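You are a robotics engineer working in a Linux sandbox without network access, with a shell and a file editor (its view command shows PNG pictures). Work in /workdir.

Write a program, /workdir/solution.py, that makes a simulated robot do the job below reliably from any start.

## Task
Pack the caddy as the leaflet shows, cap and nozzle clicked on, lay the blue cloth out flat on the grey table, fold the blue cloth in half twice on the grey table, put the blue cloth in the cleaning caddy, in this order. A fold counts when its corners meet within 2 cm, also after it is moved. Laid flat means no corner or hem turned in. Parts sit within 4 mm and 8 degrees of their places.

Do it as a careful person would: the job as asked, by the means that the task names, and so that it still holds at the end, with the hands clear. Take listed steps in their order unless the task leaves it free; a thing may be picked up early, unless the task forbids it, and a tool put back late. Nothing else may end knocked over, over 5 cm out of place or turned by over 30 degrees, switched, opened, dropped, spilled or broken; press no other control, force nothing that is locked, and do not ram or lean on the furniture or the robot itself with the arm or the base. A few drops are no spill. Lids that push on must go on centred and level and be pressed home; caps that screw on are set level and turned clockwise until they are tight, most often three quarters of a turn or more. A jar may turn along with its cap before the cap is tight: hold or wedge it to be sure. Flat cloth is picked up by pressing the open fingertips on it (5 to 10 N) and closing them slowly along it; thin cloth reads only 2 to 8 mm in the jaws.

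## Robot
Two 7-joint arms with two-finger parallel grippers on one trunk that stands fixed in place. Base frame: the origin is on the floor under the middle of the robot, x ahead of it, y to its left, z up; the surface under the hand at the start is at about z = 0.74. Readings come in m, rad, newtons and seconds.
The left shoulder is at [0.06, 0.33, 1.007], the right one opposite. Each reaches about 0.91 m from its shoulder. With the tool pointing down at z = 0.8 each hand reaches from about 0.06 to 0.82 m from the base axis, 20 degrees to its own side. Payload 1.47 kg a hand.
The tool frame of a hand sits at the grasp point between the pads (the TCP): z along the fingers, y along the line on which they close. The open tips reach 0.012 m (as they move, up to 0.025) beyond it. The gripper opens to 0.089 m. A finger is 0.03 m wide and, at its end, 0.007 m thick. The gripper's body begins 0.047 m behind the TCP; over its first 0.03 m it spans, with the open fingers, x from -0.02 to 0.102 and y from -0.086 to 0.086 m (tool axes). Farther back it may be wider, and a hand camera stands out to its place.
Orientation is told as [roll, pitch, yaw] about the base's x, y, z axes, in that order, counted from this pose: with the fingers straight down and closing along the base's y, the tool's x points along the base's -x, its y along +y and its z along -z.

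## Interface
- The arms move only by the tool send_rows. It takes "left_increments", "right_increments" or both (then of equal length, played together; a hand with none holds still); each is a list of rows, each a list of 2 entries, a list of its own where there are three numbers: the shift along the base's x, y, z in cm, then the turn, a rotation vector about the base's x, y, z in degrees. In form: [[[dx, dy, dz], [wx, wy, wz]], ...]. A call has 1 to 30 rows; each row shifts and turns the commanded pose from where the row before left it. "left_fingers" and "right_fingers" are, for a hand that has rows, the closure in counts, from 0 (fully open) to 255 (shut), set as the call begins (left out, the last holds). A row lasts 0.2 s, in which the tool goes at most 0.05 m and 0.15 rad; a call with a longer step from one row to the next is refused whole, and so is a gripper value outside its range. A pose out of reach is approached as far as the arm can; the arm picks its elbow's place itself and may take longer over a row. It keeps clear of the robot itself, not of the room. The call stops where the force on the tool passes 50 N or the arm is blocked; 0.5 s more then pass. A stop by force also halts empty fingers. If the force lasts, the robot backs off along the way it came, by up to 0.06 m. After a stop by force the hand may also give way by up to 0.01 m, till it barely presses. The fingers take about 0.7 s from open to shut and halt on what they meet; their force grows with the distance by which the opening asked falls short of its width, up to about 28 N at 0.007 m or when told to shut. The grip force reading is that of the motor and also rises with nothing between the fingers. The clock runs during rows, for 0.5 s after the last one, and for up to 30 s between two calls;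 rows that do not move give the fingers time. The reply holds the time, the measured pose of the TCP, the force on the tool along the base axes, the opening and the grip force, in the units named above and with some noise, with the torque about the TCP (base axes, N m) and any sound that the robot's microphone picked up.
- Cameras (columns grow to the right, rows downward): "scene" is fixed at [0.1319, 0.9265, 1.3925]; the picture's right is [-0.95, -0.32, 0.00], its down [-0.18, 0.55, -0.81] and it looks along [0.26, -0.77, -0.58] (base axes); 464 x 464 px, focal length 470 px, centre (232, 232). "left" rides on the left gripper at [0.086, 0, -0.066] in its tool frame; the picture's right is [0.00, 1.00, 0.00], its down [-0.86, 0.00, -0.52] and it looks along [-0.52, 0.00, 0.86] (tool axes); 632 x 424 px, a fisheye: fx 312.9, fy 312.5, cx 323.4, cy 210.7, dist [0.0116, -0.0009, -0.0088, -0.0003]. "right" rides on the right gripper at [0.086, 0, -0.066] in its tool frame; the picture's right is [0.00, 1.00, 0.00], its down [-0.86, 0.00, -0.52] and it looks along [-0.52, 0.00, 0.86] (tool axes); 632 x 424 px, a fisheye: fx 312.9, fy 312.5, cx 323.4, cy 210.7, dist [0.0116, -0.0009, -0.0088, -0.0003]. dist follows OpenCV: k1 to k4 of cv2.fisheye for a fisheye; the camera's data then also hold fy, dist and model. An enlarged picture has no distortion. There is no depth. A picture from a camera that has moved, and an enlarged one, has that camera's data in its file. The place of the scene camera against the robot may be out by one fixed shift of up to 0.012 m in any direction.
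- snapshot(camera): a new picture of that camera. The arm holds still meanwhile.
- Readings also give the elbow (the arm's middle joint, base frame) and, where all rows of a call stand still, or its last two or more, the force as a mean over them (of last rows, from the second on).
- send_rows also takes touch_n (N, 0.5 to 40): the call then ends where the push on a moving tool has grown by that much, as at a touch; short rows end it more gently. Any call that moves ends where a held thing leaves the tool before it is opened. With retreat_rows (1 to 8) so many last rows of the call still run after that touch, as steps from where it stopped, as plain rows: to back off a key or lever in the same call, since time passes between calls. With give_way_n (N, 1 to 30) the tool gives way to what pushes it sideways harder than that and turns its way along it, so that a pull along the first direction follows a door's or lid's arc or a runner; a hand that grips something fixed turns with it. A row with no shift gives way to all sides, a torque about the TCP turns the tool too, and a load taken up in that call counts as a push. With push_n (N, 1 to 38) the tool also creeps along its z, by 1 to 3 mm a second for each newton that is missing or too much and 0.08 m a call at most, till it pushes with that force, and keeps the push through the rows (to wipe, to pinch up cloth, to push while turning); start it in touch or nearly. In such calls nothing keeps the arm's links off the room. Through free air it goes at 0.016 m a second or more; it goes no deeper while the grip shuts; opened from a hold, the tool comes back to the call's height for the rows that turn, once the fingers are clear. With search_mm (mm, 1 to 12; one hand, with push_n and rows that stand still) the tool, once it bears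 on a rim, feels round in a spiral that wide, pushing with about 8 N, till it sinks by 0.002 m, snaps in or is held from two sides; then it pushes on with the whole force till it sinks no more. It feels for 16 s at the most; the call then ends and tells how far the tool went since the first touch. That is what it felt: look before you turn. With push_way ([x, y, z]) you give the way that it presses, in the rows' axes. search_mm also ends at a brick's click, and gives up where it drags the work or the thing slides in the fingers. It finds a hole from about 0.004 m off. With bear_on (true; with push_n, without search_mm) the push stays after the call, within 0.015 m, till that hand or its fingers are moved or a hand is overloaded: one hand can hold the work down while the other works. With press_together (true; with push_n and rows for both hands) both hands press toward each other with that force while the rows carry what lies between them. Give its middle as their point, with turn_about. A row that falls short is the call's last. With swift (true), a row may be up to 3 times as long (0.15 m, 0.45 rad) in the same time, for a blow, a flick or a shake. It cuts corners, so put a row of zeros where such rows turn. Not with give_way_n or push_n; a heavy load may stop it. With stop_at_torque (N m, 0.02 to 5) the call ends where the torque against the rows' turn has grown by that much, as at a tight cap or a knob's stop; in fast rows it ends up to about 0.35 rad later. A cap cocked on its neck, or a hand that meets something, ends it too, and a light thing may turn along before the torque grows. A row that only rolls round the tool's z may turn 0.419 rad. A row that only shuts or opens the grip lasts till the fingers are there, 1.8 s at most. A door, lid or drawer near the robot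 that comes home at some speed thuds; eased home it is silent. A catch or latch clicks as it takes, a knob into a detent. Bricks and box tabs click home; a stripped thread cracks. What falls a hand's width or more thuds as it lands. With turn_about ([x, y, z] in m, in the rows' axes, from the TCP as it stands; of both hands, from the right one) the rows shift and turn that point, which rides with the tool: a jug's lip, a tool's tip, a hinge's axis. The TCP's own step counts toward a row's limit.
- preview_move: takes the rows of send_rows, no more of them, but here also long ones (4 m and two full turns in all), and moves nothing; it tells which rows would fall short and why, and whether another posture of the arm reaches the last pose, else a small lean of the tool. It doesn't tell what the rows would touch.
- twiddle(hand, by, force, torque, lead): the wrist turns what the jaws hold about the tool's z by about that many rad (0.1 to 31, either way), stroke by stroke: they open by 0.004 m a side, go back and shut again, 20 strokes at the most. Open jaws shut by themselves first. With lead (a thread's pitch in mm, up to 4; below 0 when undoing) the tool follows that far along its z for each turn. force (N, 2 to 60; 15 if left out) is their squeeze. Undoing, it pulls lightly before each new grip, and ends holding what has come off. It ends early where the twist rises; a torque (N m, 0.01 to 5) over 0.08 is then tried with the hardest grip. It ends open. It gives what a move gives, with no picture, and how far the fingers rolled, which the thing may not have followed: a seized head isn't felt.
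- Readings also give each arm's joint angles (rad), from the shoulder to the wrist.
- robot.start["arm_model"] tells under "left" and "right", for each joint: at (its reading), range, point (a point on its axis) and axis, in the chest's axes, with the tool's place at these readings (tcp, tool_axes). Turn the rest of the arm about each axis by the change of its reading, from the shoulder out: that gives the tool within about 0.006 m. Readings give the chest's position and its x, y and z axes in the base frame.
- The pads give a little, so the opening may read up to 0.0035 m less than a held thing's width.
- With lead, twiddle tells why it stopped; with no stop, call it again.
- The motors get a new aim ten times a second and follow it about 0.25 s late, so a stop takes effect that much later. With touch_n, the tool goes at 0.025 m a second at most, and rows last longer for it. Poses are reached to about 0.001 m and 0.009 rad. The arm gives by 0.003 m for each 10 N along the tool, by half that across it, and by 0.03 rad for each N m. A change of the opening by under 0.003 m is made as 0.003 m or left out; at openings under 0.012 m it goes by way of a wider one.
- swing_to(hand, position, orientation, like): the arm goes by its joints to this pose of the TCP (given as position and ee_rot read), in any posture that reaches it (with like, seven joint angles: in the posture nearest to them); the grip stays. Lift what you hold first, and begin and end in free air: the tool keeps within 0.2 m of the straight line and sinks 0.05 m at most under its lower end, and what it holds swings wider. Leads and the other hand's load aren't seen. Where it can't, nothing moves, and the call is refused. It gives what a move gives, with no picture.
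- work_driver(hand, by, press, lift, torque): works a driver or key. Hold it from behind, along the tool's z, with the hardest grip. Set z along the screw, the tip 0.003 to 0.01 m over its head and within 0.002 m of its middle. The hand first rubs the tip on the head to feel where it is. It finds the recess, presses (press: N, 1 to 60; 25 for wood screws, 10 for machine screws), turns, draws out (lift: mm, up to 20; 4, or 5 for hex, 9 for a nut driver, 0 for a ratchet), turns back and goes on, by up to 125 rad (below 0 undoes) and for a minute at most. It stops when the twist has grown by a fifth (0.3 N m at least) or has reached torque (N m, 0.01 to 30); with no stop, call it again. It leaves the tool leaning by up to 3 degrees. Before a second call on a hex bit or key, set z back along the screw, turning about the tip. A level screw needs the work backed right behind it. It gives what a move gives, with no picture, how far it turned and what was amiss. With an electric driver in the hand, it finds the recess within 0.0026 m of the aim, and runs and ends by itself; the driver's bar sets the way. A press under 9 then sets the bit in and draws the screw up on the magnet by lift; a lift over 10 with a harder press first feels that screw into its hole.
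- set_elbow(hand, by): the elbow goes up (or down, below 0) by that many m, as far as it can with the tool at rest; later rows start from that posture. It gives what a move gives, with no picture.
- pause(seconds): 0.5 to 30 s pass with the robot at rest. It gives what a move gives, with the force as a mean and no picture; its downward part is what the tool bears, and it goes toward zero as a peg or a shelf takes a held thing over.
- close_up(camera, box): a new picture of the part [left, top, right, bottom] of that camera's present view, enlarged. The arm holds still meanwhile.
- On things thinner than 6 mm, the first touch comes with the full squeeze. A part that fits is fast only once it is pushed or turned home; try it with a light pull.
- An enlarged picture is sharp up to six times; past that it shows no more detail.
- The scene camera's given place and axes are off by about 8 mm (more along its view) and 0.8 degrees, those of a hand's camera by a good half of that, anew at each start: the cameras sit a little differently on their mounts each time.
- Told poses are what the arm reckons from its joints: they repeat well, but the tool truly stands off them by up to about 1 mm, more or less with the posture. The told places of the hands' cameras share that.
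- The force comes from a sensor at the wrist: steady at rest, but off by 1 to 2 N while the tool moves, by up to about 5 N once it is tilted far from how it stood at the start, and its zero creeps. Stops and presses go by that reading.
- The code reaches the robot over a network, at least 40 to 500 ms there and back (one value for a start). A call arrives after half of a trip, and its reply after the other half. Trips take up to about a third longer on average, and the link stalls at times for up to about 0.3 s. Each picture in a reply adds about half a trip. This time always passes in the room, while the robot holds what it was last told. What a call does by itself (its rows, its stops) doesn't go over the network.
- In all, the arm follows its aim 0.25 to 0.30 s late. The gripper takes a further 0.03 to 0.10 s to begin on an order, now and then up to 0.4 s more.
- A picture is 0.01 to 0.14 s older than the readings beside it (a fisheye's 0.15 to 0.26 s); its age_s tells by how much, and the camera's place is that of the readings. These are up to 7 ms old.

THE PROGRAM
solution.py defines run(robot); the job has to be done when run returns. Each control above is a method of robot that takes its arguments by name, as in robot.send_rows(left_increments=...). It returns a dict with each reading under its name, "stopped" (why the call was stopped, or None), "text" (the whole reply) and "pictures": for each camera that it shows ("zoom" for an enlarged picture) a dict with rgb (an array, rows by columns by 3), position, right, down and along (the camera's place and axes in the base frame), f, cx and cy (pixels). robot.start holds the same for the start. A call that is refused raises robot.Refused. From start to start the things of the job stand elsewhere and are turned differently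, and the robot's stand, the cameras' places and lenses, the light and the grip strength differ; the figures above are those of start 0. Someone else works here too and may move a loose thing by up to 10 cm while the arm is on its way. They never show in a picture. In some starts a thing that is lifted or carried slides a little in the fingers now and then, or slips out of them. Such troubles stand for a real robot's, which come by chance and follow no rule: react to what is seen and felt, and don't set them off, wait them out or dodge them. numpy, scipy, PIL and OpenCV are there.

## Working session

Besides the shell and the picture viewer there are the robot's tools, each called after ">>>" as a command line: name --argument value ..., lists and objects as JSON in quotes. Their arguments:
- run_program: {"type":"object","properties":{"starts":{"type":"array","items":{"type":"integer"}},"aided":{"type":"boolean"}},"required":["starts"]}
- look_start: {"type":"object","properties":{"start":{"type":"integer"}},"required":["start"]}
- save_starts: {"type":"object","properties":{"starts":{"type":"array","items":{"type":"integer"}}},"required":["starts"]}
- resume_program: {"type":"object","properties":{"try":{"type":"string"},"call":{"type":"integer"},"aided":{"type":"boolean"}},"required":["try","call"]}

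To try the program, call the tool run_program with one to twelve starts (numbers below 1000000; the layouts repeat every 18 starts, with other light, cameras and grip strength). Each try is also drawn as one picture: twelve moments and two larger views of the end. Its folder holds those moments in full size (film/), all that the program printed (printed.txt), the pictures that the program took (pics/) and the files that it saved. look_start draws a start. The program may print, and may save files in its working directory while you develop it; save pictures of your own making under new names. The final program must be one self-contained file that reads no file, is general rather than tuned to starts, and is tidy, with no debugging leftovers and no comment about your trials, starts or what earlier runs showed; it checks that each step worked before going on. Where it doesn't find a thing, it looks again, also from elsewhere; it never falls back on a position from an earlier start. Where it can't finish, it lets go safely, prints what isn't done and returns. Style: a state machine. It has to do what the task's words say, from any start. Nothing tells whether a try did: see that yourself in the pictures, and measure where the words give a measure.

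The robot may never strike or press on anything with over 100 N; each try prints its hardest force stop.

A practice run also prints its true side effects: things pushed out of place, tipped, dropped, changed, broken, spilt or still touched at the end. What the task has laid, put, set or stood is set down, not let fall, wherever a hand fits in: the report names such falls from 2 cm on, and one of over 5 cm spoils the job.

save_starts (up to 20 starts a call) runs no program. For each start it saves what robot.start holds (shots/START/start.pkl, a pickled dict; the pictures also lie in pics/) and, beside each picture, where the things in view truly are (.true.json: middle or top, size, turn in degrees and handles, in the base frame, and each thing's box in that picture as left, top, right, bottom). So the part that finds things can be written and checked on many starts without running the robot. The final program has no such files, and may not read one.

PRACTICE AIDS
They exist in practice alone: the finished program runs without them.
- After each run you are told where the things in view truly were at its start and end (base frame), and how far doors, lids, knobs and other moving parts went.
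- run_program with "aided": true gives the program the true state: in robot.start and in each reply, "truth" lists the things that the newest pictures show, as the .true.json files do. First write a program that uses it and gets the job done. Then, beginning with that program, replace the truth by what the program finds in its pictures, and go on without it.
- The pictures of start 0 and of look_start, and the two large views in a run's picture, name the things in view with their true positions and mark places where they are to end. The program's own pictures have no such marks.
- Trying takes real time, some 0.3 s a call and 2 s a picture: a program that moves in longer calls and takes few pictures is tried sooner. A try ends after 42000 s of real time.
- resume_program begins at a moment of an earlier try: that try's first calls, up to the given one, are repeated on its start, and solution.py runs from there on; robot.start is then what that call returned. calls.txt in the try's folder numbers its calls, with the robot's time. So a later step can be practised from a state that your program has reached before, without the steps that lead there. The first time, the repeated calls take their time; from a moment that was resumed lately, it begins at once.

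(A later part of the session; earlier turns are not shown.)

>>> run_program --starts '[55,59,61,63,64,67,58,62,68,69,54,57]' --aided true

```text
start 55: the program ran to its end; ended at 441 s after 181 calls; force stops 0; side effects: none; picture: runs/047_start55/film.png
truly, at the start (base frame, m): cleaning caddy middle [0.453, -0.323, 0.755], turned -135.0 degrees; screen spray middle [0.612, 0.462, 0.759], turned 4.0 degrees; keyboard brush middle [0.486, 0.341, 0.802], turned -87.0 degrees; air blower middle [0.639, 0.314, 0.805], turned 128.0 degrees; spray cap middle [0.362, 0.298, 0.773], turned -163.0 degrees; blower nozzle middle [0.346, 0.393, 0.746], turned 98.0 degrees; blue cloth middle [0.441, 0.025, 0.761], its own corners [[0.445, 0.136, 0.741], [0.406, 0.023, 0.741], [0.403, -0.119, 0.741], [0.537, 0.071, 0.742]], 24% lying open; grey table top [0.595, 0.015, 0.74], turned 90.0 degrees; cleaning caddy top [0.427, -0.297, 0.745], turned -135.0 degrees; parts board middle [0.486, 0.341, 0.753], turned -87.0 degrees; caddy leaflet middle [0.837, 0.023, 0.873], turned -87.0 degrees
truly, at the end (base frame, m): cleaning caddy middle [0.446, -0.325, 0.755], turned -136.0 degrees; screen spray middle [0.59, -0.351, 0.798], turned 100.0 degrees; keyboard brush middle [0.542, -0.397, 0.818], turned -149.0 degrees; air blower middle [0.66, 0.319, 0.805], turned 128.0 degrees; spray cap middle [0.384, 0.306, 0.773], turned -163.0 degrees; blower nozzle middle [0.346, 0.393, 0.746], turned 98.0 degrees; blue cloth middle [0.398, -0.283, 0.749], its own corners [[0.283, -0.276, 0.757], [0.28, -0.289, 0.755], [0.28, -0.293, 0.756], [0.285, -0.277, 0.746]], 27% lying open; grey table top [0.595, 0.015, 0.74], turned 90.0 degrees; cleaning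 caddy top [0.421, -0.299, 0.745], turned -136.0 degrees; blue plug middle [0.482, -0.779, 0.746], turned 0.0 degrees; blue plug middle [0.534, -0.787, 0.746], turned 0.0 degrees
RIGID LIMIT brush
1 packed 5 done t=441 open 0.27 top 25 SPREAD xy 17 3d 19 [[1, 8, 11], [-2, -5, 9]

start 59: the program ran to its end; ended at 567 s after 248 calls; force stops 0; side effects: none; picture: runs/047_start59/film.png
truly, at the start (base frame, m): cleaning caddy middle [0.417, -0.348, 0.755], turned 25.0 degrees; screen spray middle [0.561, 0.254, 0.758], turned -175.0 degrees; keyboard brush middle [0.393, 0.349, 0.802], turned -86.0 degrees; air blower middle [0.533, 0.464, 0.766], turned -2.0 degrees; spray cap middle [0.336, 0.379, 0.773], turned 66.0 degrees; blower nozzle middle [0.205, 0.307, 0.746], turned -29.0 degrees; blue cloth middle [0.45, 0.09, 0.759], its own corners [[0.491, 0.197, 0.741], [0.421, 0.1, 0.741], [0.368, -0.042, 0.741], [0.555, 0.11, 0.742]], 26% lying open; grey table top [0.595, 0.015, 0.74], turned 90.0 degrees; cleaning caddy top [0.432, -0.381, 0.745], turned 25.0 degrees; parts board middle [0.393, 0.349, 0.753], turned -86.0 degrees
truly, at the end (base frame, m): cleaning caddy middle [0.428, -0.329, 0.755], turned 23.0 degrees; screen spray middle [0.304, -0.255, 0.798], turned 105.0 degrees; keyboard brush middle [0.381, -0.221, 0.802], turned -147.0 degrees; air blower middle [0.46, -0.188, 0.792], turned 119.0 degrees; spray cap middle [0.304, -0.255, 0.843], turned -6.0 degrees; blower nozzle middle [0.459, -0.19, 0.854], turned -165.0 degrees; blue cloth middle [0.455, -0.38, 0.749], its own corners [[0.558, -0.436, 0.75], [0.565, -0.429, 0.755], [0.564, -0.424, 0.755], [0.557, -0.433, 0.746]], 27% lying open; grey table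 top [0.595, 0.015, 0.74], turned 90.0 degrees; cleaning caddy top [0.442, -0.363, 0.745], turned 23.0 degrees; blue plug middle [0.482, -0.779, 0.746], turned 0.0 degrees; blue plug middle [0.534, -0.787, 0.746], turned 0.0 degrees; parts board middle [0.396, 0.35, 0.753], turned -86.0 degrees
5 packed 5 done t=567 open 0.27 top 20 SPREAD xy 13 3d 14 [[-3, -6, 4], [4, 2, 9],

start 61: the program ran to its end; ended at 408 s after 194 calls; force stops 0; side effects: none; picture: runs/047_start61/film.png
truly, at the start (base frame, m): cleaning caddy middle [0.426, -0.499, 0.755], turned 35.0 degrees; screen spray middle [0.435, 0.359, 0.811], turned 170.0 degrees; keyboard brush middle [0.53, 0.314, 0.802], turned -101.0 degrees; air blower middle [0.678, 0.253, 0.805], turned 65.0 degrees; spray cap middle [0.376, 0.33, 0.773], turned -13.0 degrees; blower nozzle middle [0.601, 0.265, 0.764], turned 72.0 degrees; blue cloth middle [0.484, -0.026, 0.759], its own corners [[0.514, 0.082, 0.741], [0.456, -0.024, 0.741], [0.409, -0.156, 0.741], [0.592, 0.017, 0.744]], 27% lying open; grey table top [0.595, -0.085, 0.74], turned 90.0 degrees; cleaning caddy top [0.447, -0.529, 0.745], turned 35.0 degrees; parts board middle [0.53, 0.314, 0.753], turned -101.0 degrees
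truly, at the end (base frame, m): cleaning caddy middle [0.427, -0.499, 0.755], turned 35.0 degrees; screen spray middle [0.289, -0.45, 0.798], turned 140.0 degrees; keyboard brush middle [0.359, -0.401, 0.802], turned -131.0 degrees; air blower middle [0.429, -0.353, 0.792], turned 21.0 degrees; spray cap middle [0.289, -0.45, 0.843], turned -73.0 degrees; blower nozzle middle [0.429, -0.353, 0.853], turned 75.0 degrees; blue cloth middle [0.467, -0.543, 0.749], its own corners [[0.582, -0.573, 0.76], [0.582, -0.565, 0.756], [0.582, -0.559, 0.755], [0.582, -0.573, 0.753]], 27% lying open; grey table top [0.595, -0.085, 0.74], turned 90.0 degrees; cleaning caddy top [0.447, -0.529, 0.745], turned 35.0 degrees; blue plug middle [0.482, -0.879, 0.746], turned 0.0 degrees
truly, parts that move: cardboard file first side low ear turns from 90 (shut) to 0 (open) degrees: 0 at the start, 0 to 0 on the way, 0 at the end; cardboard file low outer wall turns from 90 (shut) to 0 (open) degrees: 0 at the start, 0 to 0 on the way, 0 at the end; cardboard file low wall top turns from 90 (shut) to 0 (open) degrees: -0 at the start, -0 to -0 on the way, -0 at the end; cardboard file first side turns from 90 (shut) to 0 (open) degrees: -0 at the start, -0 to -0 on the way, -0 at the end; cardboard file low inner wall turns from 90 (shut) to 0 (open) degrees: -0 at the start, -0 to -0 on the way, -0 at the end; cardboard file second side turns from 90 (shut) to 0 (open) degrees: -0 at the start, -0 to -0 on the way, -0 at the end; cardboard file second side low ear turns from 90 (shut) to 0 (open) degrees: 0 at the start, 0 to 0 on the way, 0 at the end
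5 packed 5 done t=408 open 0.27 top 24 SPREAD xy 13 3d 14 [[0, -5, 7], [0, 3, 3],

start 63: the program ran to its end; ended at 648 s after 240 calls; force stops 0; side effects: none; picture: runs/047_start63/film.png
truly, at the start (base frame, m): cleaning caddy middle [0.485, -0.422, 0.755], turned 75.0 degrees; screen spray middle [0.331, 0.294, 0.811], turned 116.0 degrees; keyboard brush middle [0.457, 0.334, 0.802], turned -73.0 degrees; air blower middle [0.541, 0.243, 0.766], turned 60.0 degrees; spray cap middle [0.413, 0.25, 0.754], turned -163.0 degrees; blower nozzle middle [0.553, 0.427, 0.754], turned 178.0 degrees; blue cloth middle [0.418, 0.067, 0.762], its own corners [[0.452, 0.169, 0.741], [0.358, 0.083, 0.741], [0.358, -0.044, 0.741], [0.514, 0.126, 0.742]], 25% lying open; grey table top [0.595, -0.035, 0.74], turned 90.0 degrees; cleaning caddy top [0.52, -0.432, 0.745], turned 75.0 degrees; parts board middle [0.457, 0.334, 0.753], turned -73.0 degrees
truly, at the end (base frame, m): cleaning caddy middle [0.486, -0.423, 0.755], turned 75.0 degrees; screen spray middle [0.351, -0.476, 0.798], turned 25.0 degrees; keyboard brush middle [0.373, -0.393, 0.802], turned 169.0 degrees; air blower middle [0.394, -0.311, 0.792], turned 51.0 degrees; spray cap middle [0.351, -0.476, 0.843], turned -108.0 degrees; blower nozzle middle [0.394, -0.311, 0.853], turned 105.0 degrees; blue cloth middle [0.529, -0.453, 0.749], its own corners [[0.588, -0.558, 0.748], [0.581, -0.557, 0.753], [0.583, -0.554, 0.762], [0.589, -0.558, 0.746]], 27% lying open; grey table top [0.595, -0.035, 0.74], turned 90.0 degrees; cleaning caddy top [0.521, -0.432, 0.745], turned 75.0 degrees; blue plug middle [0.482, -0.829, 0.746], turned 0.0 degrees; blue plug middle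 [0.534, -0.837, 0.746], turned 0.0 degrees
truly, parts that move: cardboard file first side turns from 90 (shut) to 0 (open) degrees: -0 at the start, -0 to -0 on the way, -0 at the end; cardboard file first side low ear turns from 90 (shut) to 0 (open) degrees: 0 at the start, 0 to 0 on the way, 0 at the end; cardboard file low outer wall turns from 90 (shut) to 0 (open) degrees: 0 at the start, 0 to 0 on the way, 0 at the end; cardboard file second side turns from 90 (shut) to 0 (open) degrees: -0 at the start, -0 to -0 on the way, -0 at the end; cardboard file second side low ear turns from 90 (shut) to 0 (open) degrees: 0 at the start, 0 to 0 on the way, 0 at the end; cardboard file low wall top turns from 90 (shut) to 0 (open) degrees: -0 at the start, -0 to -0 on the way, -0 at the end; cardboard file low inner wall turns from 90 (shut) to 0 (open) degrees: -0 at the start, -0 to -0 on the way, -0 at the end
5 packed 5 done t=648 open 0.27 top 23 SPREAD xy 8 3d 17 [[3, -1, 2], [-4, 0, 7],

start 64: the program ran to its end; ended at 602 s after 268 calls; force stops 0; side effects: none; picture: runs/047_start64/film.png
truly, at the start (base frame, m): cleaning caddy middle [0.448, -0.497, 0.755], turned 4.0 degrees; screen spray middle [0.3, 0.389, 0.758], turned -108.0 degrees; keyboard brush middle [0.518, 0.302, 0.802], turned -108.0 degrees; air blower middle [0.626, 0.145, 0.766], turned 155.0 degrees; spray cap middle [0.469, 0.416, 0.755], turned 111.0 degrees; blower nozzle middle [0.536, 0.235, 0.746], turned 39.0 degrees; blue cloth middle [0.441, 0.042, 0.761], its own corners [[0.474, 0.15, 0.741], [0.4, 0.071, 0.741], [0.377, -0.086, 0.741], [0.559, 0.046, 0.745]], 24% lying open; grey table top [0.595, -0.085, 0.74], turned 90.0 degrees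; cleaning caddy top [0.45, -0.533, 0.745], turned 4.0 degrees; parts board middle [0.518, 0.302, 0.753], turned -108.0 degrees
truly, at the end (base frame, m): cleaning caddy middle [0.459, -0.461, 0.755], turned 3.0 degrees; screen spray middle [0.369, -0.347, 0.798], turned 67.0 degrees; keyboard brush middle [0.453, -0.343, 0.802], turned 174.0 degrees; air blower middle [0.539, -0.339, 0.792], turned 104.0 degrees; spray cap middle [0.369, -0.347, 0.843], turned 56.0 degrees; blower nozzle middle [0.539, -0.339, 0.853], turned 73.0 degrees; blue cloth middle [0.474, -0.518, 0.749], its own corners [[0.547, -0.607, 0.76], [0.554, -0.605, 0.76], [0.556, -0.601, 0.759], [0.547, -0.607, 0.746]], 26% lying open; grey table top [0.595, -0.085, 0.74], turned 90.0 degrees; cleaning caddy top [0.461, -0.497, 0.745], turned 3.0 degrees; blue plug middle [0.482, -0.879, 0.746], turned 0.0 degrees
5 packed 5 done t=602 open 0.26 top 21 SPREAD xy 10 3d 16 [[-4, -2, 14], [3, 0, 14

start 67: the program ran to its end; ended at 473 s after 208 calls; force stops 0; side effects: none; picture: runs/047_start67/film.png
truly, at the start (base frame, m): cleaning caddy middle [0.453, -0.346, 0.755], turned 119.0 degrees; screen spray middle [0.36, 0.147, 0.759], turned 4.0 degrees; keyboard brush middle [0.382, 0.275, 0.802], turned -84.0 degrees; air blower middle [0.533, 0.298, 0.805], turned -96.0 degrees; spray cap middle [0.454, 0.306, 0.773], turned -95.0 degrees; blower nozzle middle [0.348, 0.271, 0.764], turned 99.0 degrees; blue cloth middle [0.392, -0.056, 0.763], its own corners [[0.403, 0.055, 0.741], [0.338, -0.037, 0.741], [0.352, -0.171, 0.741], [0.481, 0.006, 0.741]], 23% lying open; grey table top [0.595, -0.085, 0.74], turned 90.0 degrees; cleaning caddy top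 [0.484, -0.329, 0.745], turned 119.0 degrees; parts board middle [0.382, 0.275, 0.753], turned -84.0 degrees
truly, at the end (base frame, m): cleaning caddy middle [0.453, -0.346, 0.755], turned 119.0 degrees; screen spray middle [0.39, -0.477, 0.798], turned 178.0 degrees; keyboard brush middle [0.35, -0.404, 0.802], turned -84.0 degrees; air blower middle [0.308, -0.328, 0.792], turned -140.0 degrees; spray cap middle [0.39, -0.477, 0.843], turned 176.0 degrees; blower nozzle middle [0.308, -0.328, 0.853], turned 28.0 degrees; blue cloth middle [0.511, -0.334, 0.749], its own corners [[0.624, -0.375, 0.75], [0.624, -0.364, 0.754], [0.624, -0.36, 0.755], [0.622, -0.373, 0.746]], 27% lying open; grey table top [0.595, -0.085, 0.74], turned 90.0 degrees; cleaning caddy top [0.484, -0.329, 0.745], turned 119.0 degrees
5 packed 5 done t=473 open 0.27 top 24 SPREAD xy 15 3d 15 [[1, -7, 4], [1, 4, 8],

start 58: the program ran to its end; ended at 505 s after 241 calls; force stops 0; side effects: none; picture: runs/047_start58/film.png
truly, at the start (base frame, m): cleaning caddy middle [0.435, -0.289, 0.755], turned 151.0 degrees; screen spray middle [0.458, 0.396, 0.811], turned -94.0 degrees; keyboard brush middle [0.396, 0.401, 0.802], turned -94.0 degrees; air blower middle [0.52, 0.287, 0.766], turned 3.0 degrees; spray cap middle [0.224, 0.464, 0.754], turned -156.0 degrees; blower nozzle middle [0.409, 0.352, 0.746], turned -78.0 degrees; blue cloth middle [0.41, 0.029, 0.763], its own corners [[0.447, 0.132, 0.741], [0.374, 0.061, 0.741], [0.345, -0.113, 0.741], [0.52, 0.069, 0.742]], 26% lying open; grey table top [0.595, 0.015, 0.74], turned 90.0 degrees; cleaning caddy top [0.452, -0.257, 0.745], turned 151.0 degrees; parts board middle [0.396, 0.401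, 0.753], turned -94.0 degrees
truly, at the end (base frame, m): cleaning caddy middle [0.435, -0.29, 0.755], turned 152.0 degrees; screen spray middle [0.454, -0.435, 0.798], turned 129.0 degrees; keyboard brush middle [0.379, -0.395, 0.802], turned -108.0 degrees; air blower middle [0.305, -0.354, 0.792], turned 32.0 degrees; spray cap middle [0.454, -0.435, 0.843], turned -10.0 degrees; blower nozzle middle [0.305, -0.354, 0.853], turned 120.0 degrees; blue cloth middle [0.473, -0.247, 0.749], its own corners [[0.591, -0.231, 0.747], [0.589, -0.221, 0.753], [0.585, -0.218, 0.762], [0.587, -0.227, 0.746]], 27% lying open; grey table top [0.595, 0.015, 0.74], turned 90.0 degrees; cleaning caddy top [0.452, -0.258, 0.745], turned 152.0 degrees; parts board middle [0.398, 0.423, 0.753], turned -95.0 degrees; blue plug middle [0.482, -0.779, 0.746], turned 0.0 degrees; blue plug middle [0.534, -0.787, 0.746], turned 0.0 degrees
truly, parts that move: cardboard file first side low ear turns from 90 (shut) to 0 (open) degrees: 0 at the start, 0 to 0 on the way, 0 at the end; cardboard file first side turns from 90 (shut) to 0 (open) degrees: -0 at the start, -0 to -0 on the way, -0 at the end; cardboard file second side turns from 90 (shut) to 0 (open) degrees: -0 at the start, -0 to -0 on the way, -0 at the end; cardboard file low outer wall turns from 90 (shut) to 0 (open) degrees: 0 at the start, 0 to 0 on the way, 0 at the end
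5 packed 5 done t=505 open 0.27 top 23 SPREAD xy 14 3d 20 [[3, -7, 1], [1, 3, 7],

start 62: the program ran to its end; ended at 476 s after 182 calls; force stops 0; side effects: none; picture: runs/047_start62/film.png
truly, at the start (base frame, m): cleaning caddy middle [0.445, -0.357, 0.755], turned -143.0 degrees; screen spray middle [0.314, 0.271, 0.811], turned -145.0 degrees; keyboard brush middle [0.392, 0.246, 0.802], turned -106.0 degrees; air blower middle [0.61, 0.161, 0.766], turned 86.0 degrees; spray cap middle [0.421, 0.339, 0.755], turned -103.0 degrees; blower nozzle middle [0.265, 0.3, 0.764], turned 166.0 degrees; blue cloth middle [0.444, -0.012, 0.759], its own corners [[0.477, 0.078, 0.741], [0.372, 0.005, 0.741], [0.369, -0.109, 0.741], [0.568, 0.027, 0.746]], 28% lying open; grey table top [0.595, -0.085, 0.74], turned 90.0 degrees; cleaning caddy top [0.423, -0.328, 0.745], turned -143.0 degrees; parts board middle [0.392, 0.246, 0.753], turned -106.0 degrees; teal t-shirt middle [0.813, -0.485, 0.776], its own corners (two of the hem, then the upper outer ends) [[0.734, -0.49, 0.745], [0.806, -0.482, 0.745], [0.863, -0.584, 0.745], [0.758, -0.409, 0.745]], the middle of its top edge [0.897, -0.508, 0.749], 20% lying open; returns basket middle [0.81, -0.495, 0.76], turned -90.0 degrees
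truly, at the end (base frame, m): cleaning caddy middle [0.497, -0.346, 0.755], turned -134.0 degrees; screen spray middle [0.642, -0.366, 0.798], turned 150.0 degrees; keyboard brush middle [0.74, -0.312, 0.751], turned 87.0 degrees; air blower middle [0.6, 0.135, 0.766], turned -125.0 degrees; spray cap middle [0.421, 0.339, 0.755], turned -103.0 degrees; blower nozzle middle [0.263, 0.307, 0.764], turned 173.0 degrees; blue cloth middle [0.499, 0.001, 0.744], its own corners [[0.332, 0.191, 0.741], [0.322, -0.159, 0.741], [0.667, -0.187, 0.741], [0.638, 0.155, 0.754]], 93% lying open; grey table top [0.595, -0.085, 0.74], turned 90.0 degrees; cleaning caddy top [0.471, -0.321, 0.745], turned -134.0 degrees; parts board middle [0.397, 0.277, 0.753], turned -96.0 degrees
RIGID LIMIT brush
GIVEUP dev limit
1 packed 1 done t=473 open 0.93 top 62 C [[332, 191, 1], [322, -159, 1], [667, -18

start 68: the program ran to its end; ended at 580 s after 269 calls; force stops 0; side effects: none; picture: runs/047_start68/film.png
truly, at the start (base frame, m): cleaning caddy middle [0.457, -0.304, 0.755], turned 121.0 degrees; screen spray middle [0.438, 0.257, 0.758], turned 174.0 degrees; keyboard brush middle [0.421, 0.372, 0.802], turned -98.0 degrees; air blower middle [0.562, 0.317, 0.805], turned -147.0 degrees; spray cap middle [0.478, 0.438, 0.754], turned 126.0 degrees; blower nozzle middle [0.553, 0.422, 0.746], turned 152.0 degrees; blue cloth middle [0.391, 0.142, 0.757], its own corners [[0.431, 0.231, 0.741], [0.339, 0.173, 0.741], [0.301, 0.052, 0.741], [0.519, 0.174, 0.744]], 29% lying open; grey table top [0.595, 0.015, 0.74], turned 90.0 degrees; cleaning caddy top [0.488, -0.286, 0.745], turned 121.0 degrees; parts board middle [0.421, 0.372, 0.753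], turned -98.0 degrees
truly, at the end (base frame, m): cleaning caddy middle [0.454, -0.306, 0.755], turned 119.0 degrees; screen spray middle [0.393, -0.439, 0.798], turned 157.0 degrees; keyboard brush middle [0.35, -0.364, 0.802], turned -127.0 degrees; air blower middle [0.31, -0.29, 0.792], turned 153.0 degrees; spray cap middle [0.393, -0.439, 0.843], turned 143.0 degrees; blower nozzle middle [0.31, -0.29, 0.853], turned -90.0 degrees; blue cloth middle [0.512, -0.294, 0.749], its own corners [[0.626, -0.341, 0.75], [0.621, -0.337, 0.752], [0.615, -0.325, 0.76], [0.624, -0.336, 0.746]], 27% lying open; grey table top [0.595, 0.015, 0.74], turned 90.0 degrees; cleaning caddy top [0.485, -0.289, 0.745], turned 119.0 degrees; blue plug middle [0.482, -0.78, 0.746], turned 0.0 degrees; parts board middle [0.422, 0.372, 0.753], turned -98.0 degrees; blue plug middle [0.534, -0.788, 0.746], turned 0.0 degrees
5 packed 5 done t=580 open 0.27 top 23 SPREAD xy 19 3d 21 [[5, -6, 4], [0, -2, 6],

start 69: the program ran to its end; ended at 620 s after 227 calls; force stops 0; side effects: none; picture: runs/047_start69/film.png
truly, at the start (base frame, m): cleaning caddy middle [0.44, -0.427, 0.755], turned -82.0 degrees; screen spray middle [0.369, 0.281, 0.811], turned -76.0 degrees; keyboard brush middle [0.488, 0.251, 0.802], turned -96.0 degrees; air blower middle [0.643, 0.229, 0.805], turned 50.0 degrees; spray cap middle [0.438, 0.325, 0.754], turned 174.0 degrees; blower nozzle middle [0.42, 0.223, 0.764], turned -133.0 degrees; blue cloth middle [0.462, 0.008, 0.76], its own corners [[0.506, 0.095, 0.741], [0.416, 0.042, 0.741], [0.382, -0.106, 0.741], [0.585, 0.013, 0.744]], 27% lying open; grey table top [0.595, -0.085, 0.74], turned 90.0 degrees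; cleaning caddy top [0.404, -0.432, 0.745], turned -82.0 degrees; parts board middle [0.488, 0.251, 0.753], turned -96.0 degrees
truly, at the end (base frame, m): cleaning caddy middle [0.43, -0.423, 0.755], turned -84.0 degrees; screen spray middle [0.538, -0.325, 0.798], turned -139.0 degrees; keyboard brush middle [0.546, -0.41, 0.802], turned -143.0 degrees; air blower middle [0.557, -0.494, 0.792], turned 48.0 degrees; spray cap middle [0.538, -0.325, 0.843], turned 73.0 degrees; blower nozzle middle [0.558, -0.494, 0.853], turned -98.0 degrees; blue cloth middle [0.373, -0.421, 0.749], its own corners [[0.295, -0.332, 0.748], [0.287, -0.339, 0.757], [0.287, -0.346, 0.758], [0.295, -0.337, 0.746]], 26% lying open; grey table top [0.595, -0.085, 0.74], turned 90.0 degrees; cleaning caddy top [0.394, -0.427, 0.745], turned -84.0 degrees; blue plug middle [0.482, -0.879, 0.746], turned 0.0 degrees
truly, parts that move: cardboard file low inner wall turns from 90 (shut) to 0 (open) degrees: -0 at the start, -0 to -0 on the way, -0 at the end
5 packed 5 done t=619 open 0.26 top 21 SPREAD xy 16 3d 18 [[4, 6, 2], [-4, -1, 11]

start 54: the program ran to its end; ended at 510 s after 238 calls; force stops 1, the hardest at 55 N; side effects: none; picture: runs/047_start54/film.png
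truly, at the start (base frame, m): cleaning caddy middle [0.472, -0.429, 0.755], turned 90.0 degrees; screen spray middle [0.522, 0.172, 0.758], turned -156.0 degrees; keyboard brush middle [0.402, 0.252, 0.802], turned -66.0 degrees; air blower middle [0.544, 0.315, 0.805], turned 124.0 degrees; spray cap middle [0.347, 0.208, 0.773], turned 173.0 degrees; blower nozzle middle [0.436, 0.308, 0.764], turned -93.0 degrees; blue cloth middle [0.446, -0.007, 0.761], its own corners [[0.474, 0.104, 0.741], [0.386, -0.002, 0.741], [0.39, -0.12, 0.741], [0.54, 0.032, 0.744]], 24% lying open; grey table top [0.595, -0.085, 0.74], turned 90.0 degrees; cleaning caddy top [0.508, -0.429, 0.745], turned 90.0 degrees; parts board middle [0.402, 0.252, 0.753], turned -66.0 degrees; caddy leaflet middle [0.837, -0.078, 0.873], turned -96.0 degrees; teal t-shirt middle [0.813, -0.485, 0.776], its own corners (two of the hem, then the upper outer ends) [[0.734, -0.49, 0.745], [0.806, -0.482, 0.745], [0.863, -0.584, 0.745], [0.758, -0.409, 0.745]], the middle of its top edge [0.897, -0.508, 0.749], 20% lying open
truly, at the end (base frame, m): cleaning caddy middle [0.473, -0.429, 0.755], turned 90.0 degrees; screen spray middle [0.354, -0.512, 0.798], turned 178.0 degrees; keyboard brush middle [0.355, -0.427, 0.802], turned -65.0 degrees; air blower middle [0.354, -0.342, 0.792], turned 81.0 degrees; spray cap middle [0.354, -0.512, 0.843], turned 34.0 degrees; blower nozzle middle [0.357, -0.34, 0.854], turned 11.0 degrees; blue cloth middle [0.37, -0.04, 0.744], its own corners [[0.259, -0.08, 0.742], [0.253, -0.053, 0.743], [0.25, -0.049, 0.752], [0.269, -0.08, 0.741]], 28% lying open; grey table top [0.595, -0.085, 0.74], turned 90.0 degrees; cleaning caddy top [0.509, -0.429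, 0.745], turned 90.0 degrees; parts board middle [0.403, 0.252, 0.753], turned -66.0 degrees
truly, parts that move: cardboard file first side turns from 90 (shut) to 0 (open) degrees: -0 at the start, -0 to -0 on the way, -0 at the end; cardboard file second side turns from 90 (shut) to 0 (open) degrees: -0 at the start, -0 to -0 on the way, -0 at the end; cardboard file first side low ear turns from 90 (shut) to 0 (open) degrees: 0 at the start, 0 to 0 on the way, 0 at the end; cardboard file low outer wall turns from 90 (shut) to 0 (open) degrees: 0 at the start, 0 to 0 on the way, 0 at the end; cardboard file low wall top turns from 90 (shut) to 0 (open) degrees: -0 at the start, -0 to -0 on the way, -0 at the end; cardboard file low inner wall turns from 90 (shut) to 0 (open) degrees: -0 at the start, -0 to -0 on the way, -0 at the end; cardboard file second side low ear turns from 90 (shut) to 0 (open) degrees: 0 at the start, 0 to 0 on the way, 0 at the end
GIVEUP dev limit
5 packed 1 done t=503 open 0.28 top 26 SPREAD xy 36 3d 37 [[1, -14, 1], [-5, 13, 2

start 57: the program ran to its end; ended at 481 s after 221 calls; force stops 0; side effects: none; picture: runs/047_start57/film.png
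truly, at the start (base frame, m): cleaning caddy middle [0.467, -0.447, 0.755], turned 127.0 degrees; screen spray middle [0.473, 0.212, 0.811], turned 85.0 degrees; keyboard brush middle [0.42, 0.249, 0.802], turned -102.0 degrees; air blower middle [0.56, 0.236, 0.805], turned -67.0 degrees; spray cap middle [0.302, 0.248, 0.773], turned 34.0 degrees; blower nozzle middle [0.343, 0.19, 0.746], turned -178.0 degrees; blue cloth middle [0.359, -0.024, 0.76], its own corners [[0.404, 0.068, 0.741], [0.307, 0.009, 0.741], [0.276, -0.134, 0.741], [0.471, -0.032, 0.741]], 25% lying open; grey table top [0.595, -0.085, 0.74], turned 90.0 degrees; cleaning caddy top [0.496, -0.425, 0.745], turned 127.0 degrees; parts board middle [0.42, 0.249, 0.753], turned -102.0 degrees; caddy leaflet middle [0.838, -0.096, 0.873], turned -87.0 degrees
truly, at the end (base frame, m): cleaning caddy middle [0.467, -0.447, 0.755], turned 127.0 degrees; screen spray middle [0.423, -0.585, 0.798], turned -3.0 degrees; keyboard brush middle [0.373, -0.517, 0.802], turned 168.0 degrees; air blower middle [0.323, -0.45, 0.792], turned 171.0 degrees; spray cap middle [0.423, -0.585, 0.843], turned -65.0 degrees; blower nozzle middle [0.323, -0.45, 0.853], turned -1.0 degrees; blue cloth middle [0.46, -0.013, 0.741], its own corners [[0.595, -0.224, 0.741], [0.667, 0.116, 0.741], [0.323, 0.199, 0.741], [0.261, -0.141, 0.752]], 100% lying open; grey table top [0.595, -0.085, 0.74], turned 90.0 degrees; cleaning caddy top [0.496, -0.426, 0.745], turned 127.0 degrees
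GIVEUP could not fold the cloth
5 packed 2 done t=481 open 1.00 top 12 C [[595, -224, 1], [667, 116, 1], [323, 199
```

```bash
cd /workdir; python t/sq.py 047; python t/sp.py 047; cat lc.sh lg.sh
```

```text
54(L0) | t251 fc P+ flat.98 F1 h c1(9,10) F2 c2(13/19) edge c2(13/19) fc P- fc fc P+ fc P+ draw_clear fc P+ GIVEUP dev limit t503
55(L1) bru.find_5 | t220 fc P+ draw_clear fc P+ draw_clear fc W+ flat.97 F1 h c1(7,5) F2 c2(12/15) edge take(11/14) stow end(17/19) t433
57(L3) | t264 fc P+ flat.83 fc P+ flat.78 fc P+ flat.72 fc P+ flat.00 F1 flat.00 F1 flat.00 F1 flat.00 F1 flat.00 F1 flat.00 F1 GIVEUP could not fold the cloth t481
58(L4) noz.find_2 noz.make_1 | t312 fc P- fc W+ flat.99 F1 h c1(8,6) F2 c2(16/22) edge take(14/20) stow end(14/20) t498
59(L5) bru.grasp3 bru.seat_3 bru.find_2 bru.repla3 cap.press1 noz.find_2 | t394 fc W+ flat.98 F1 h c1(7,4) F2 c2(13/17) edge take(13/17) stow end(13/14) t561
61(L7) | t243 fc W+ flat.97 F1 h c1(4,7) F2 c2(11/15) edge take(9/15) stow end(13/14) t402
62(L8) bru.find_5 bru.seat_5 bru.find_5 bru.repla5 bru.part_1 | t338 fc widen_gap fc W+ flat.97 fc W+ draw_clear fc W- flat.93 fc W+ draw_clear fc W+ draw_clear GIVEUP dev limit t473
63(L9) cap.seat_3 cap.find_2 cap.repla2 cap.press1 | t452 fc W+ flat.97 F1 h c1(3,7) F2 c2(8/16) edge take(9/16) stow end(8/17) t640
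64(L10) bru.grasp3 bru.seat_3 bru.find_2 bru.repla2 noz.find_2 noz.make_1 | t425 fc W+ flat.97 F1 h c1(6,5) F2 c2(12/14) edge take(12/14) stow end(10/16) t596
67(L13) | t297 fc W+ flat.99 F1 h c1(2,5) F2 c2(14/19) edge take(16/22) stow end(15/15) t466
68(L14) | t301 fc W+ flat.97 F1 h c1(3,7) F2 c2(26/31) edge c2(22/27) edge take(27/34) c2(20/25) edge take(20/32) c2(20/27) edge take(20/31) stow end(19/21) t573
69(L15) blo.seat_2 noz.press1 | t409 fc W+ flat.98 F1 h c1(7,3) F2 c2(10/18) edge take(9/17) stow end(16/18) t612
55 3012 c2 u[0,6,9] v[8,2,0] z[2,9,11] 15(13) end u[1,12,15] v[2,-5,-8] z[11,9,10] 20(03)
58 3012 c2 u[2,10,11] v[9,4,-5] z[2,7,18] 23(13) end u[-1,6,6] v[6,-2,-7] z[1,7,16] 21(13)
59 3012 c2 u[3,11,13] v[6,5,0] z[1,12,11] 17(03) end u[0,9,10] v[3,-1,-6] z[4,9,9] 15(03)
61 3012 c2 u[2,4,9] v[4,0,-5] z[2,10,12] 16(03) end u[0,4,8] v[0,-7,-12] z[7,3,2] 15(13)
63 3012 c2 u[0,-7,-3] v[3,5,5] z[2,6,15] 16(03) end u[-1,-8,-7] v[0,1,-2] z[2,7,16] 18(03)
64 3012 c2 u[2,9,12] v[6,4,0] z[2,6,8] 15(03) end u[0,7,9] v[0,-2,-7] z[14,14,13] 17(03)
67 3012 c2 u[1,5,10] v[0,-7,-10] z[3,14,13] 19(03) end u[1,6,8] v[3,-7,-11] z[4,8,9] 16(03)
68 3012 c2 u[-1,1,-1] v[4,1,-22] z[2,6,20] 32(13) end u[0,-3,-4] v[5,0,-14] z[4,6,14] 22(13)
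69 3012 c2 u[6,9,8] v[4,-1,-7] z[1,10,15] 18(03) end u[0,8,8] v[5,-2,-9] z[2,11,12] 19(13)
c2 mean [[2.0, 5.0, 8.0], [5.0, 2.0, -5.0], [2.0, 9.0, 14.0]] sd [[2.0, 5.0, 5.0], [3.0, 4.0, 7.0], [1.0, 3.0, 4.0]]
end mean [[-0.0, 5.0, 6.0], [3.0, -3.0, -8.0], [5.0, 8.0, 11.0]] sd [[1.0, 6.0, 6.0], [2.0, 3.0, 3.0], [4.0, 3.0, 4.0]]
#!/bin/bash
# lc.sh run [from] [lines] [cols]
sed -n "/${2:-AFTER_PACKING}/,\$p" runs/$1/log.txt | grep -v "slab\|calib\|the force on the tool changed" | head -${3:-70} | sed -E 's/ real=[0-9]+//; s/, /,/g; s/ +/ /g; s/(0\.[0-9]{3})[0-9]/\1/g' | cut -c1-${4:-170}
#!/bin/bash
# lg.sh run from_regex [count]
grep -v "parts \|slab\|calib\|the force on the tool changed" runs/$1/log.txt | sed -n "/$2/,\$p" | head -${3:-40} | sed -E 's/ real=[0-9]+//; s/ +/ /g; s/(0\.[0-9]{3})[0-9]/\1/g' | cut -c1-${4:-190}
```

```bash
cd /workdir && grep -v "slab\|calib\|the force on the tool changed" runs/047_start55/log.txt | sed -n "/brush/,/AFTER_PACKING/p" | sed -n '/NEXT_PART.*spray\|FIND_PART.*brush/,$p' | sed -E 's/ real=[0-9]+//; s/ +/ /g; s/(0\.[0-9]{3})[0-9]/\1/g' | cut -c1-210 | head -120
```

```text
#36 t=83.5 NEXT_PART spray | r [ 0.598 -0.346 0.900] gap 88.9
#36 t=83.5 FIND_PART brush | r [ 0.598 -0.346 0.900] gap 88.9
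 parts nozzle s0.64 [0.349 0.393 0.745] t100.0 ERR[ 3.5 0.8 -0.1] T100 | brush s0.49 [0.491 0.342 0.802] t11.0 ERR[5.2 1.6 0.5] T0 | blower s0.90 [0.651 0.313 0.787] t0.0 ERR[ 12.1 -0.5 -17.5] T0 | cap s0.88 [0
#38 t=87.2 REACH_FOR_PART brush | r [ 0.598 -0.346 0.900] gap 88.9
 plan right g38/54 0.91: az104 ln38 c0.42 o36 > az75 ln38 c0.13 o36 FINAL
 see brush s0.61 [0.495 0.351 0.802] t16.0 ERR[ 9.6 10.1 0.5] T0
 plan right g38/54 0.89: az102 ln45 c0.53 o36 > az44 ln38 c0.13 o36 FINAL
#41 t=100.9 GRASP_PART brush | r [0.493 0.292 0.861] gap 88.9
#44 t=107.2 CARRY_PART brush | r [0.495 0.341 0.808] gap 16.7
#45 t=113.3 AIM_PART brush | r [ 0.502 -0.441 0.904] gap 16.7
 held nominal brush s1.00 [ 0.508 -0.435 0.896] t0.2 ERR[-4.8 -5.2 -1.3] T21 | fit brush s0.09 [ 0.508 -0.435 0.896] t0.3 ERR[-4.7 -5.1 -1.4] T21 d_tool [0.1 0. 0.1] dang 0.0
 seat True caddy s0.57 hole ERR[-0.4 -0.5 0. ]
#46 t=113.3 SEAT_PART brush | r [ 0.502 -0.441 0.904] gap 16.7
 down 21.2 F [ 0.3 -0.4 0.1]
 #49 send_rows STOP stopped in row 3 (right hand): it sank and bears again, or is held from two sides; the commanded pose is now t
 #49 send_rows TEXT the right tool went since the first touch: [0.000, 0.004, -0.007]
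 press 8 {'search_mm': 5} z 0.823 F [ 0.4 -0.3 0.6] gap 16.7 False [0.542, -0.397, 0.818]
 press 5 {} z 0.823 F [-2.2 0.3 6.4] gap 16.7 False [0.542, -0.397, 0.818]
#52 t=132.6 CHECK_SEAT brush | r [ 0.503 -0.437 0.880] gap 35.7
#54 t=133.9 REACH_FOR_PART brush | r [ 0.503 -0.436 0.880] gap 88.5
 plan right g38/54 0.33: az60 ln38 c0.15 o36 > az59 ln38 c0.13 o36 FINAL
 see None
#57 t=136.6 FIND_PART brush | r [ 0.513 -0.445 0.875] gap 88.5
 parts nozzle s0.49 [0.773 0.416 0.745] t100.0 ERR[427.3 23.4 -0.1] T100 | brush s0.50 [ 0.549 -0.401 0.779] t88.0 ERR[ 7.6 -4.8 -38.6] T21 | blower s0.44 [0.672 0.372 0.766 ] t82.6 ERR[ 12.5 53.7 -39. ] T0 | c
#59 t=145.2 REACH_FOR_PART brush | r [ 0.380 -0.4 1.0588] gap 88.5
 plan right g-88/60 2.22: az210 ln0 c0.22 o36 > az270 ln0 c0.00 o36 @0.30,-0.01
 see None
#62 t=154.9 FIND_PART brush | r [ 0.553 -0.400 0.862] gap 88.5
 parts nozzle s0.51 [0.771 0.410 0.745] t100.0 ERR[425.3 17.2 -0.1] T100 | brush s0.48 [ 0.549 -0.401 0.779] t88.0 ERR[ 7.6 -4.7 -38.6] T21 | blower s0.41 [0.677 0.377 0.766 ] t82.6 ERR[ 17.7 58.1 -39. ] T0 | c
#64 t=165.3 REACH_FOR_PART brush | r [ 0.379 -0.401 1.0589] gap 88.5
 plan right g38/54 0.71: az89 ln38 c0.13 o36 > az89 ln38 c0.13 o36 FINAL
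 see None
#67 t=174.8 FIND_PART brush | r [0.486 0.293 0.862 ] gap 88.5
 parts nozzle s0.66 [0.349 0.392 0.745] t100.0 ERR[ 3.7 -0.2 -0.1] T100 | brush s0.48 [0.508 0.348 0.802 ] t0.0 ERR[-34. 745.5 -16. ] T21 | blower s0.90 [0.671 0.319 0.787] t0.0 ERR[ 11.8 0.1 -17.5] T0 | cap s0
#71 t=190.4 REACH_FOR_PART brush | r [ 0.250 -0.640 1.0207] gap 88.5
 plan right g38/54 0.88: az29 ln38 c0.13 o36 > az104 ln38 c0.13 o36 FINAL
 see None
#76 t=207.0 FIND_PART brush | r [0.465 0.323 0.862] gap 88.5
 parts nozzle s0.66 [0.348 0.394 0.745] t100.0 ERR[ 2.2 1.6 -0.1] T100 | brush s0.48 [0.508 0.348 0.802 ] t0.0 ERR[-33.7 745.8 -16. ] T21 | blower s0.90 [0.672 0.319 0.787] t0.0 ERR[ 12. 0.4 -17.5] T0 | cap s0.
#80 t=220.2 REACH_FOR_PART brush | r [ 0.250 -0.639 1.0206] gap 88.5
GIVEUP dev limit {'reach the spray': 2, 'pick up the spray': 2, 'carry the spray': 2, 'move the spray on': 1, 'seat the spray': 1, 'find the brush': 5, 'reach the brush': 5, 'pick up the brush': 1, 'carry the b
#80 t=220 AFTER_PACKING gaps 88.9 88.5 apart 979 open 0.24 top 76 C [[445, 136, 1], [406, 23, 1], [403, -119, 1], [537, 71, 2]]
```

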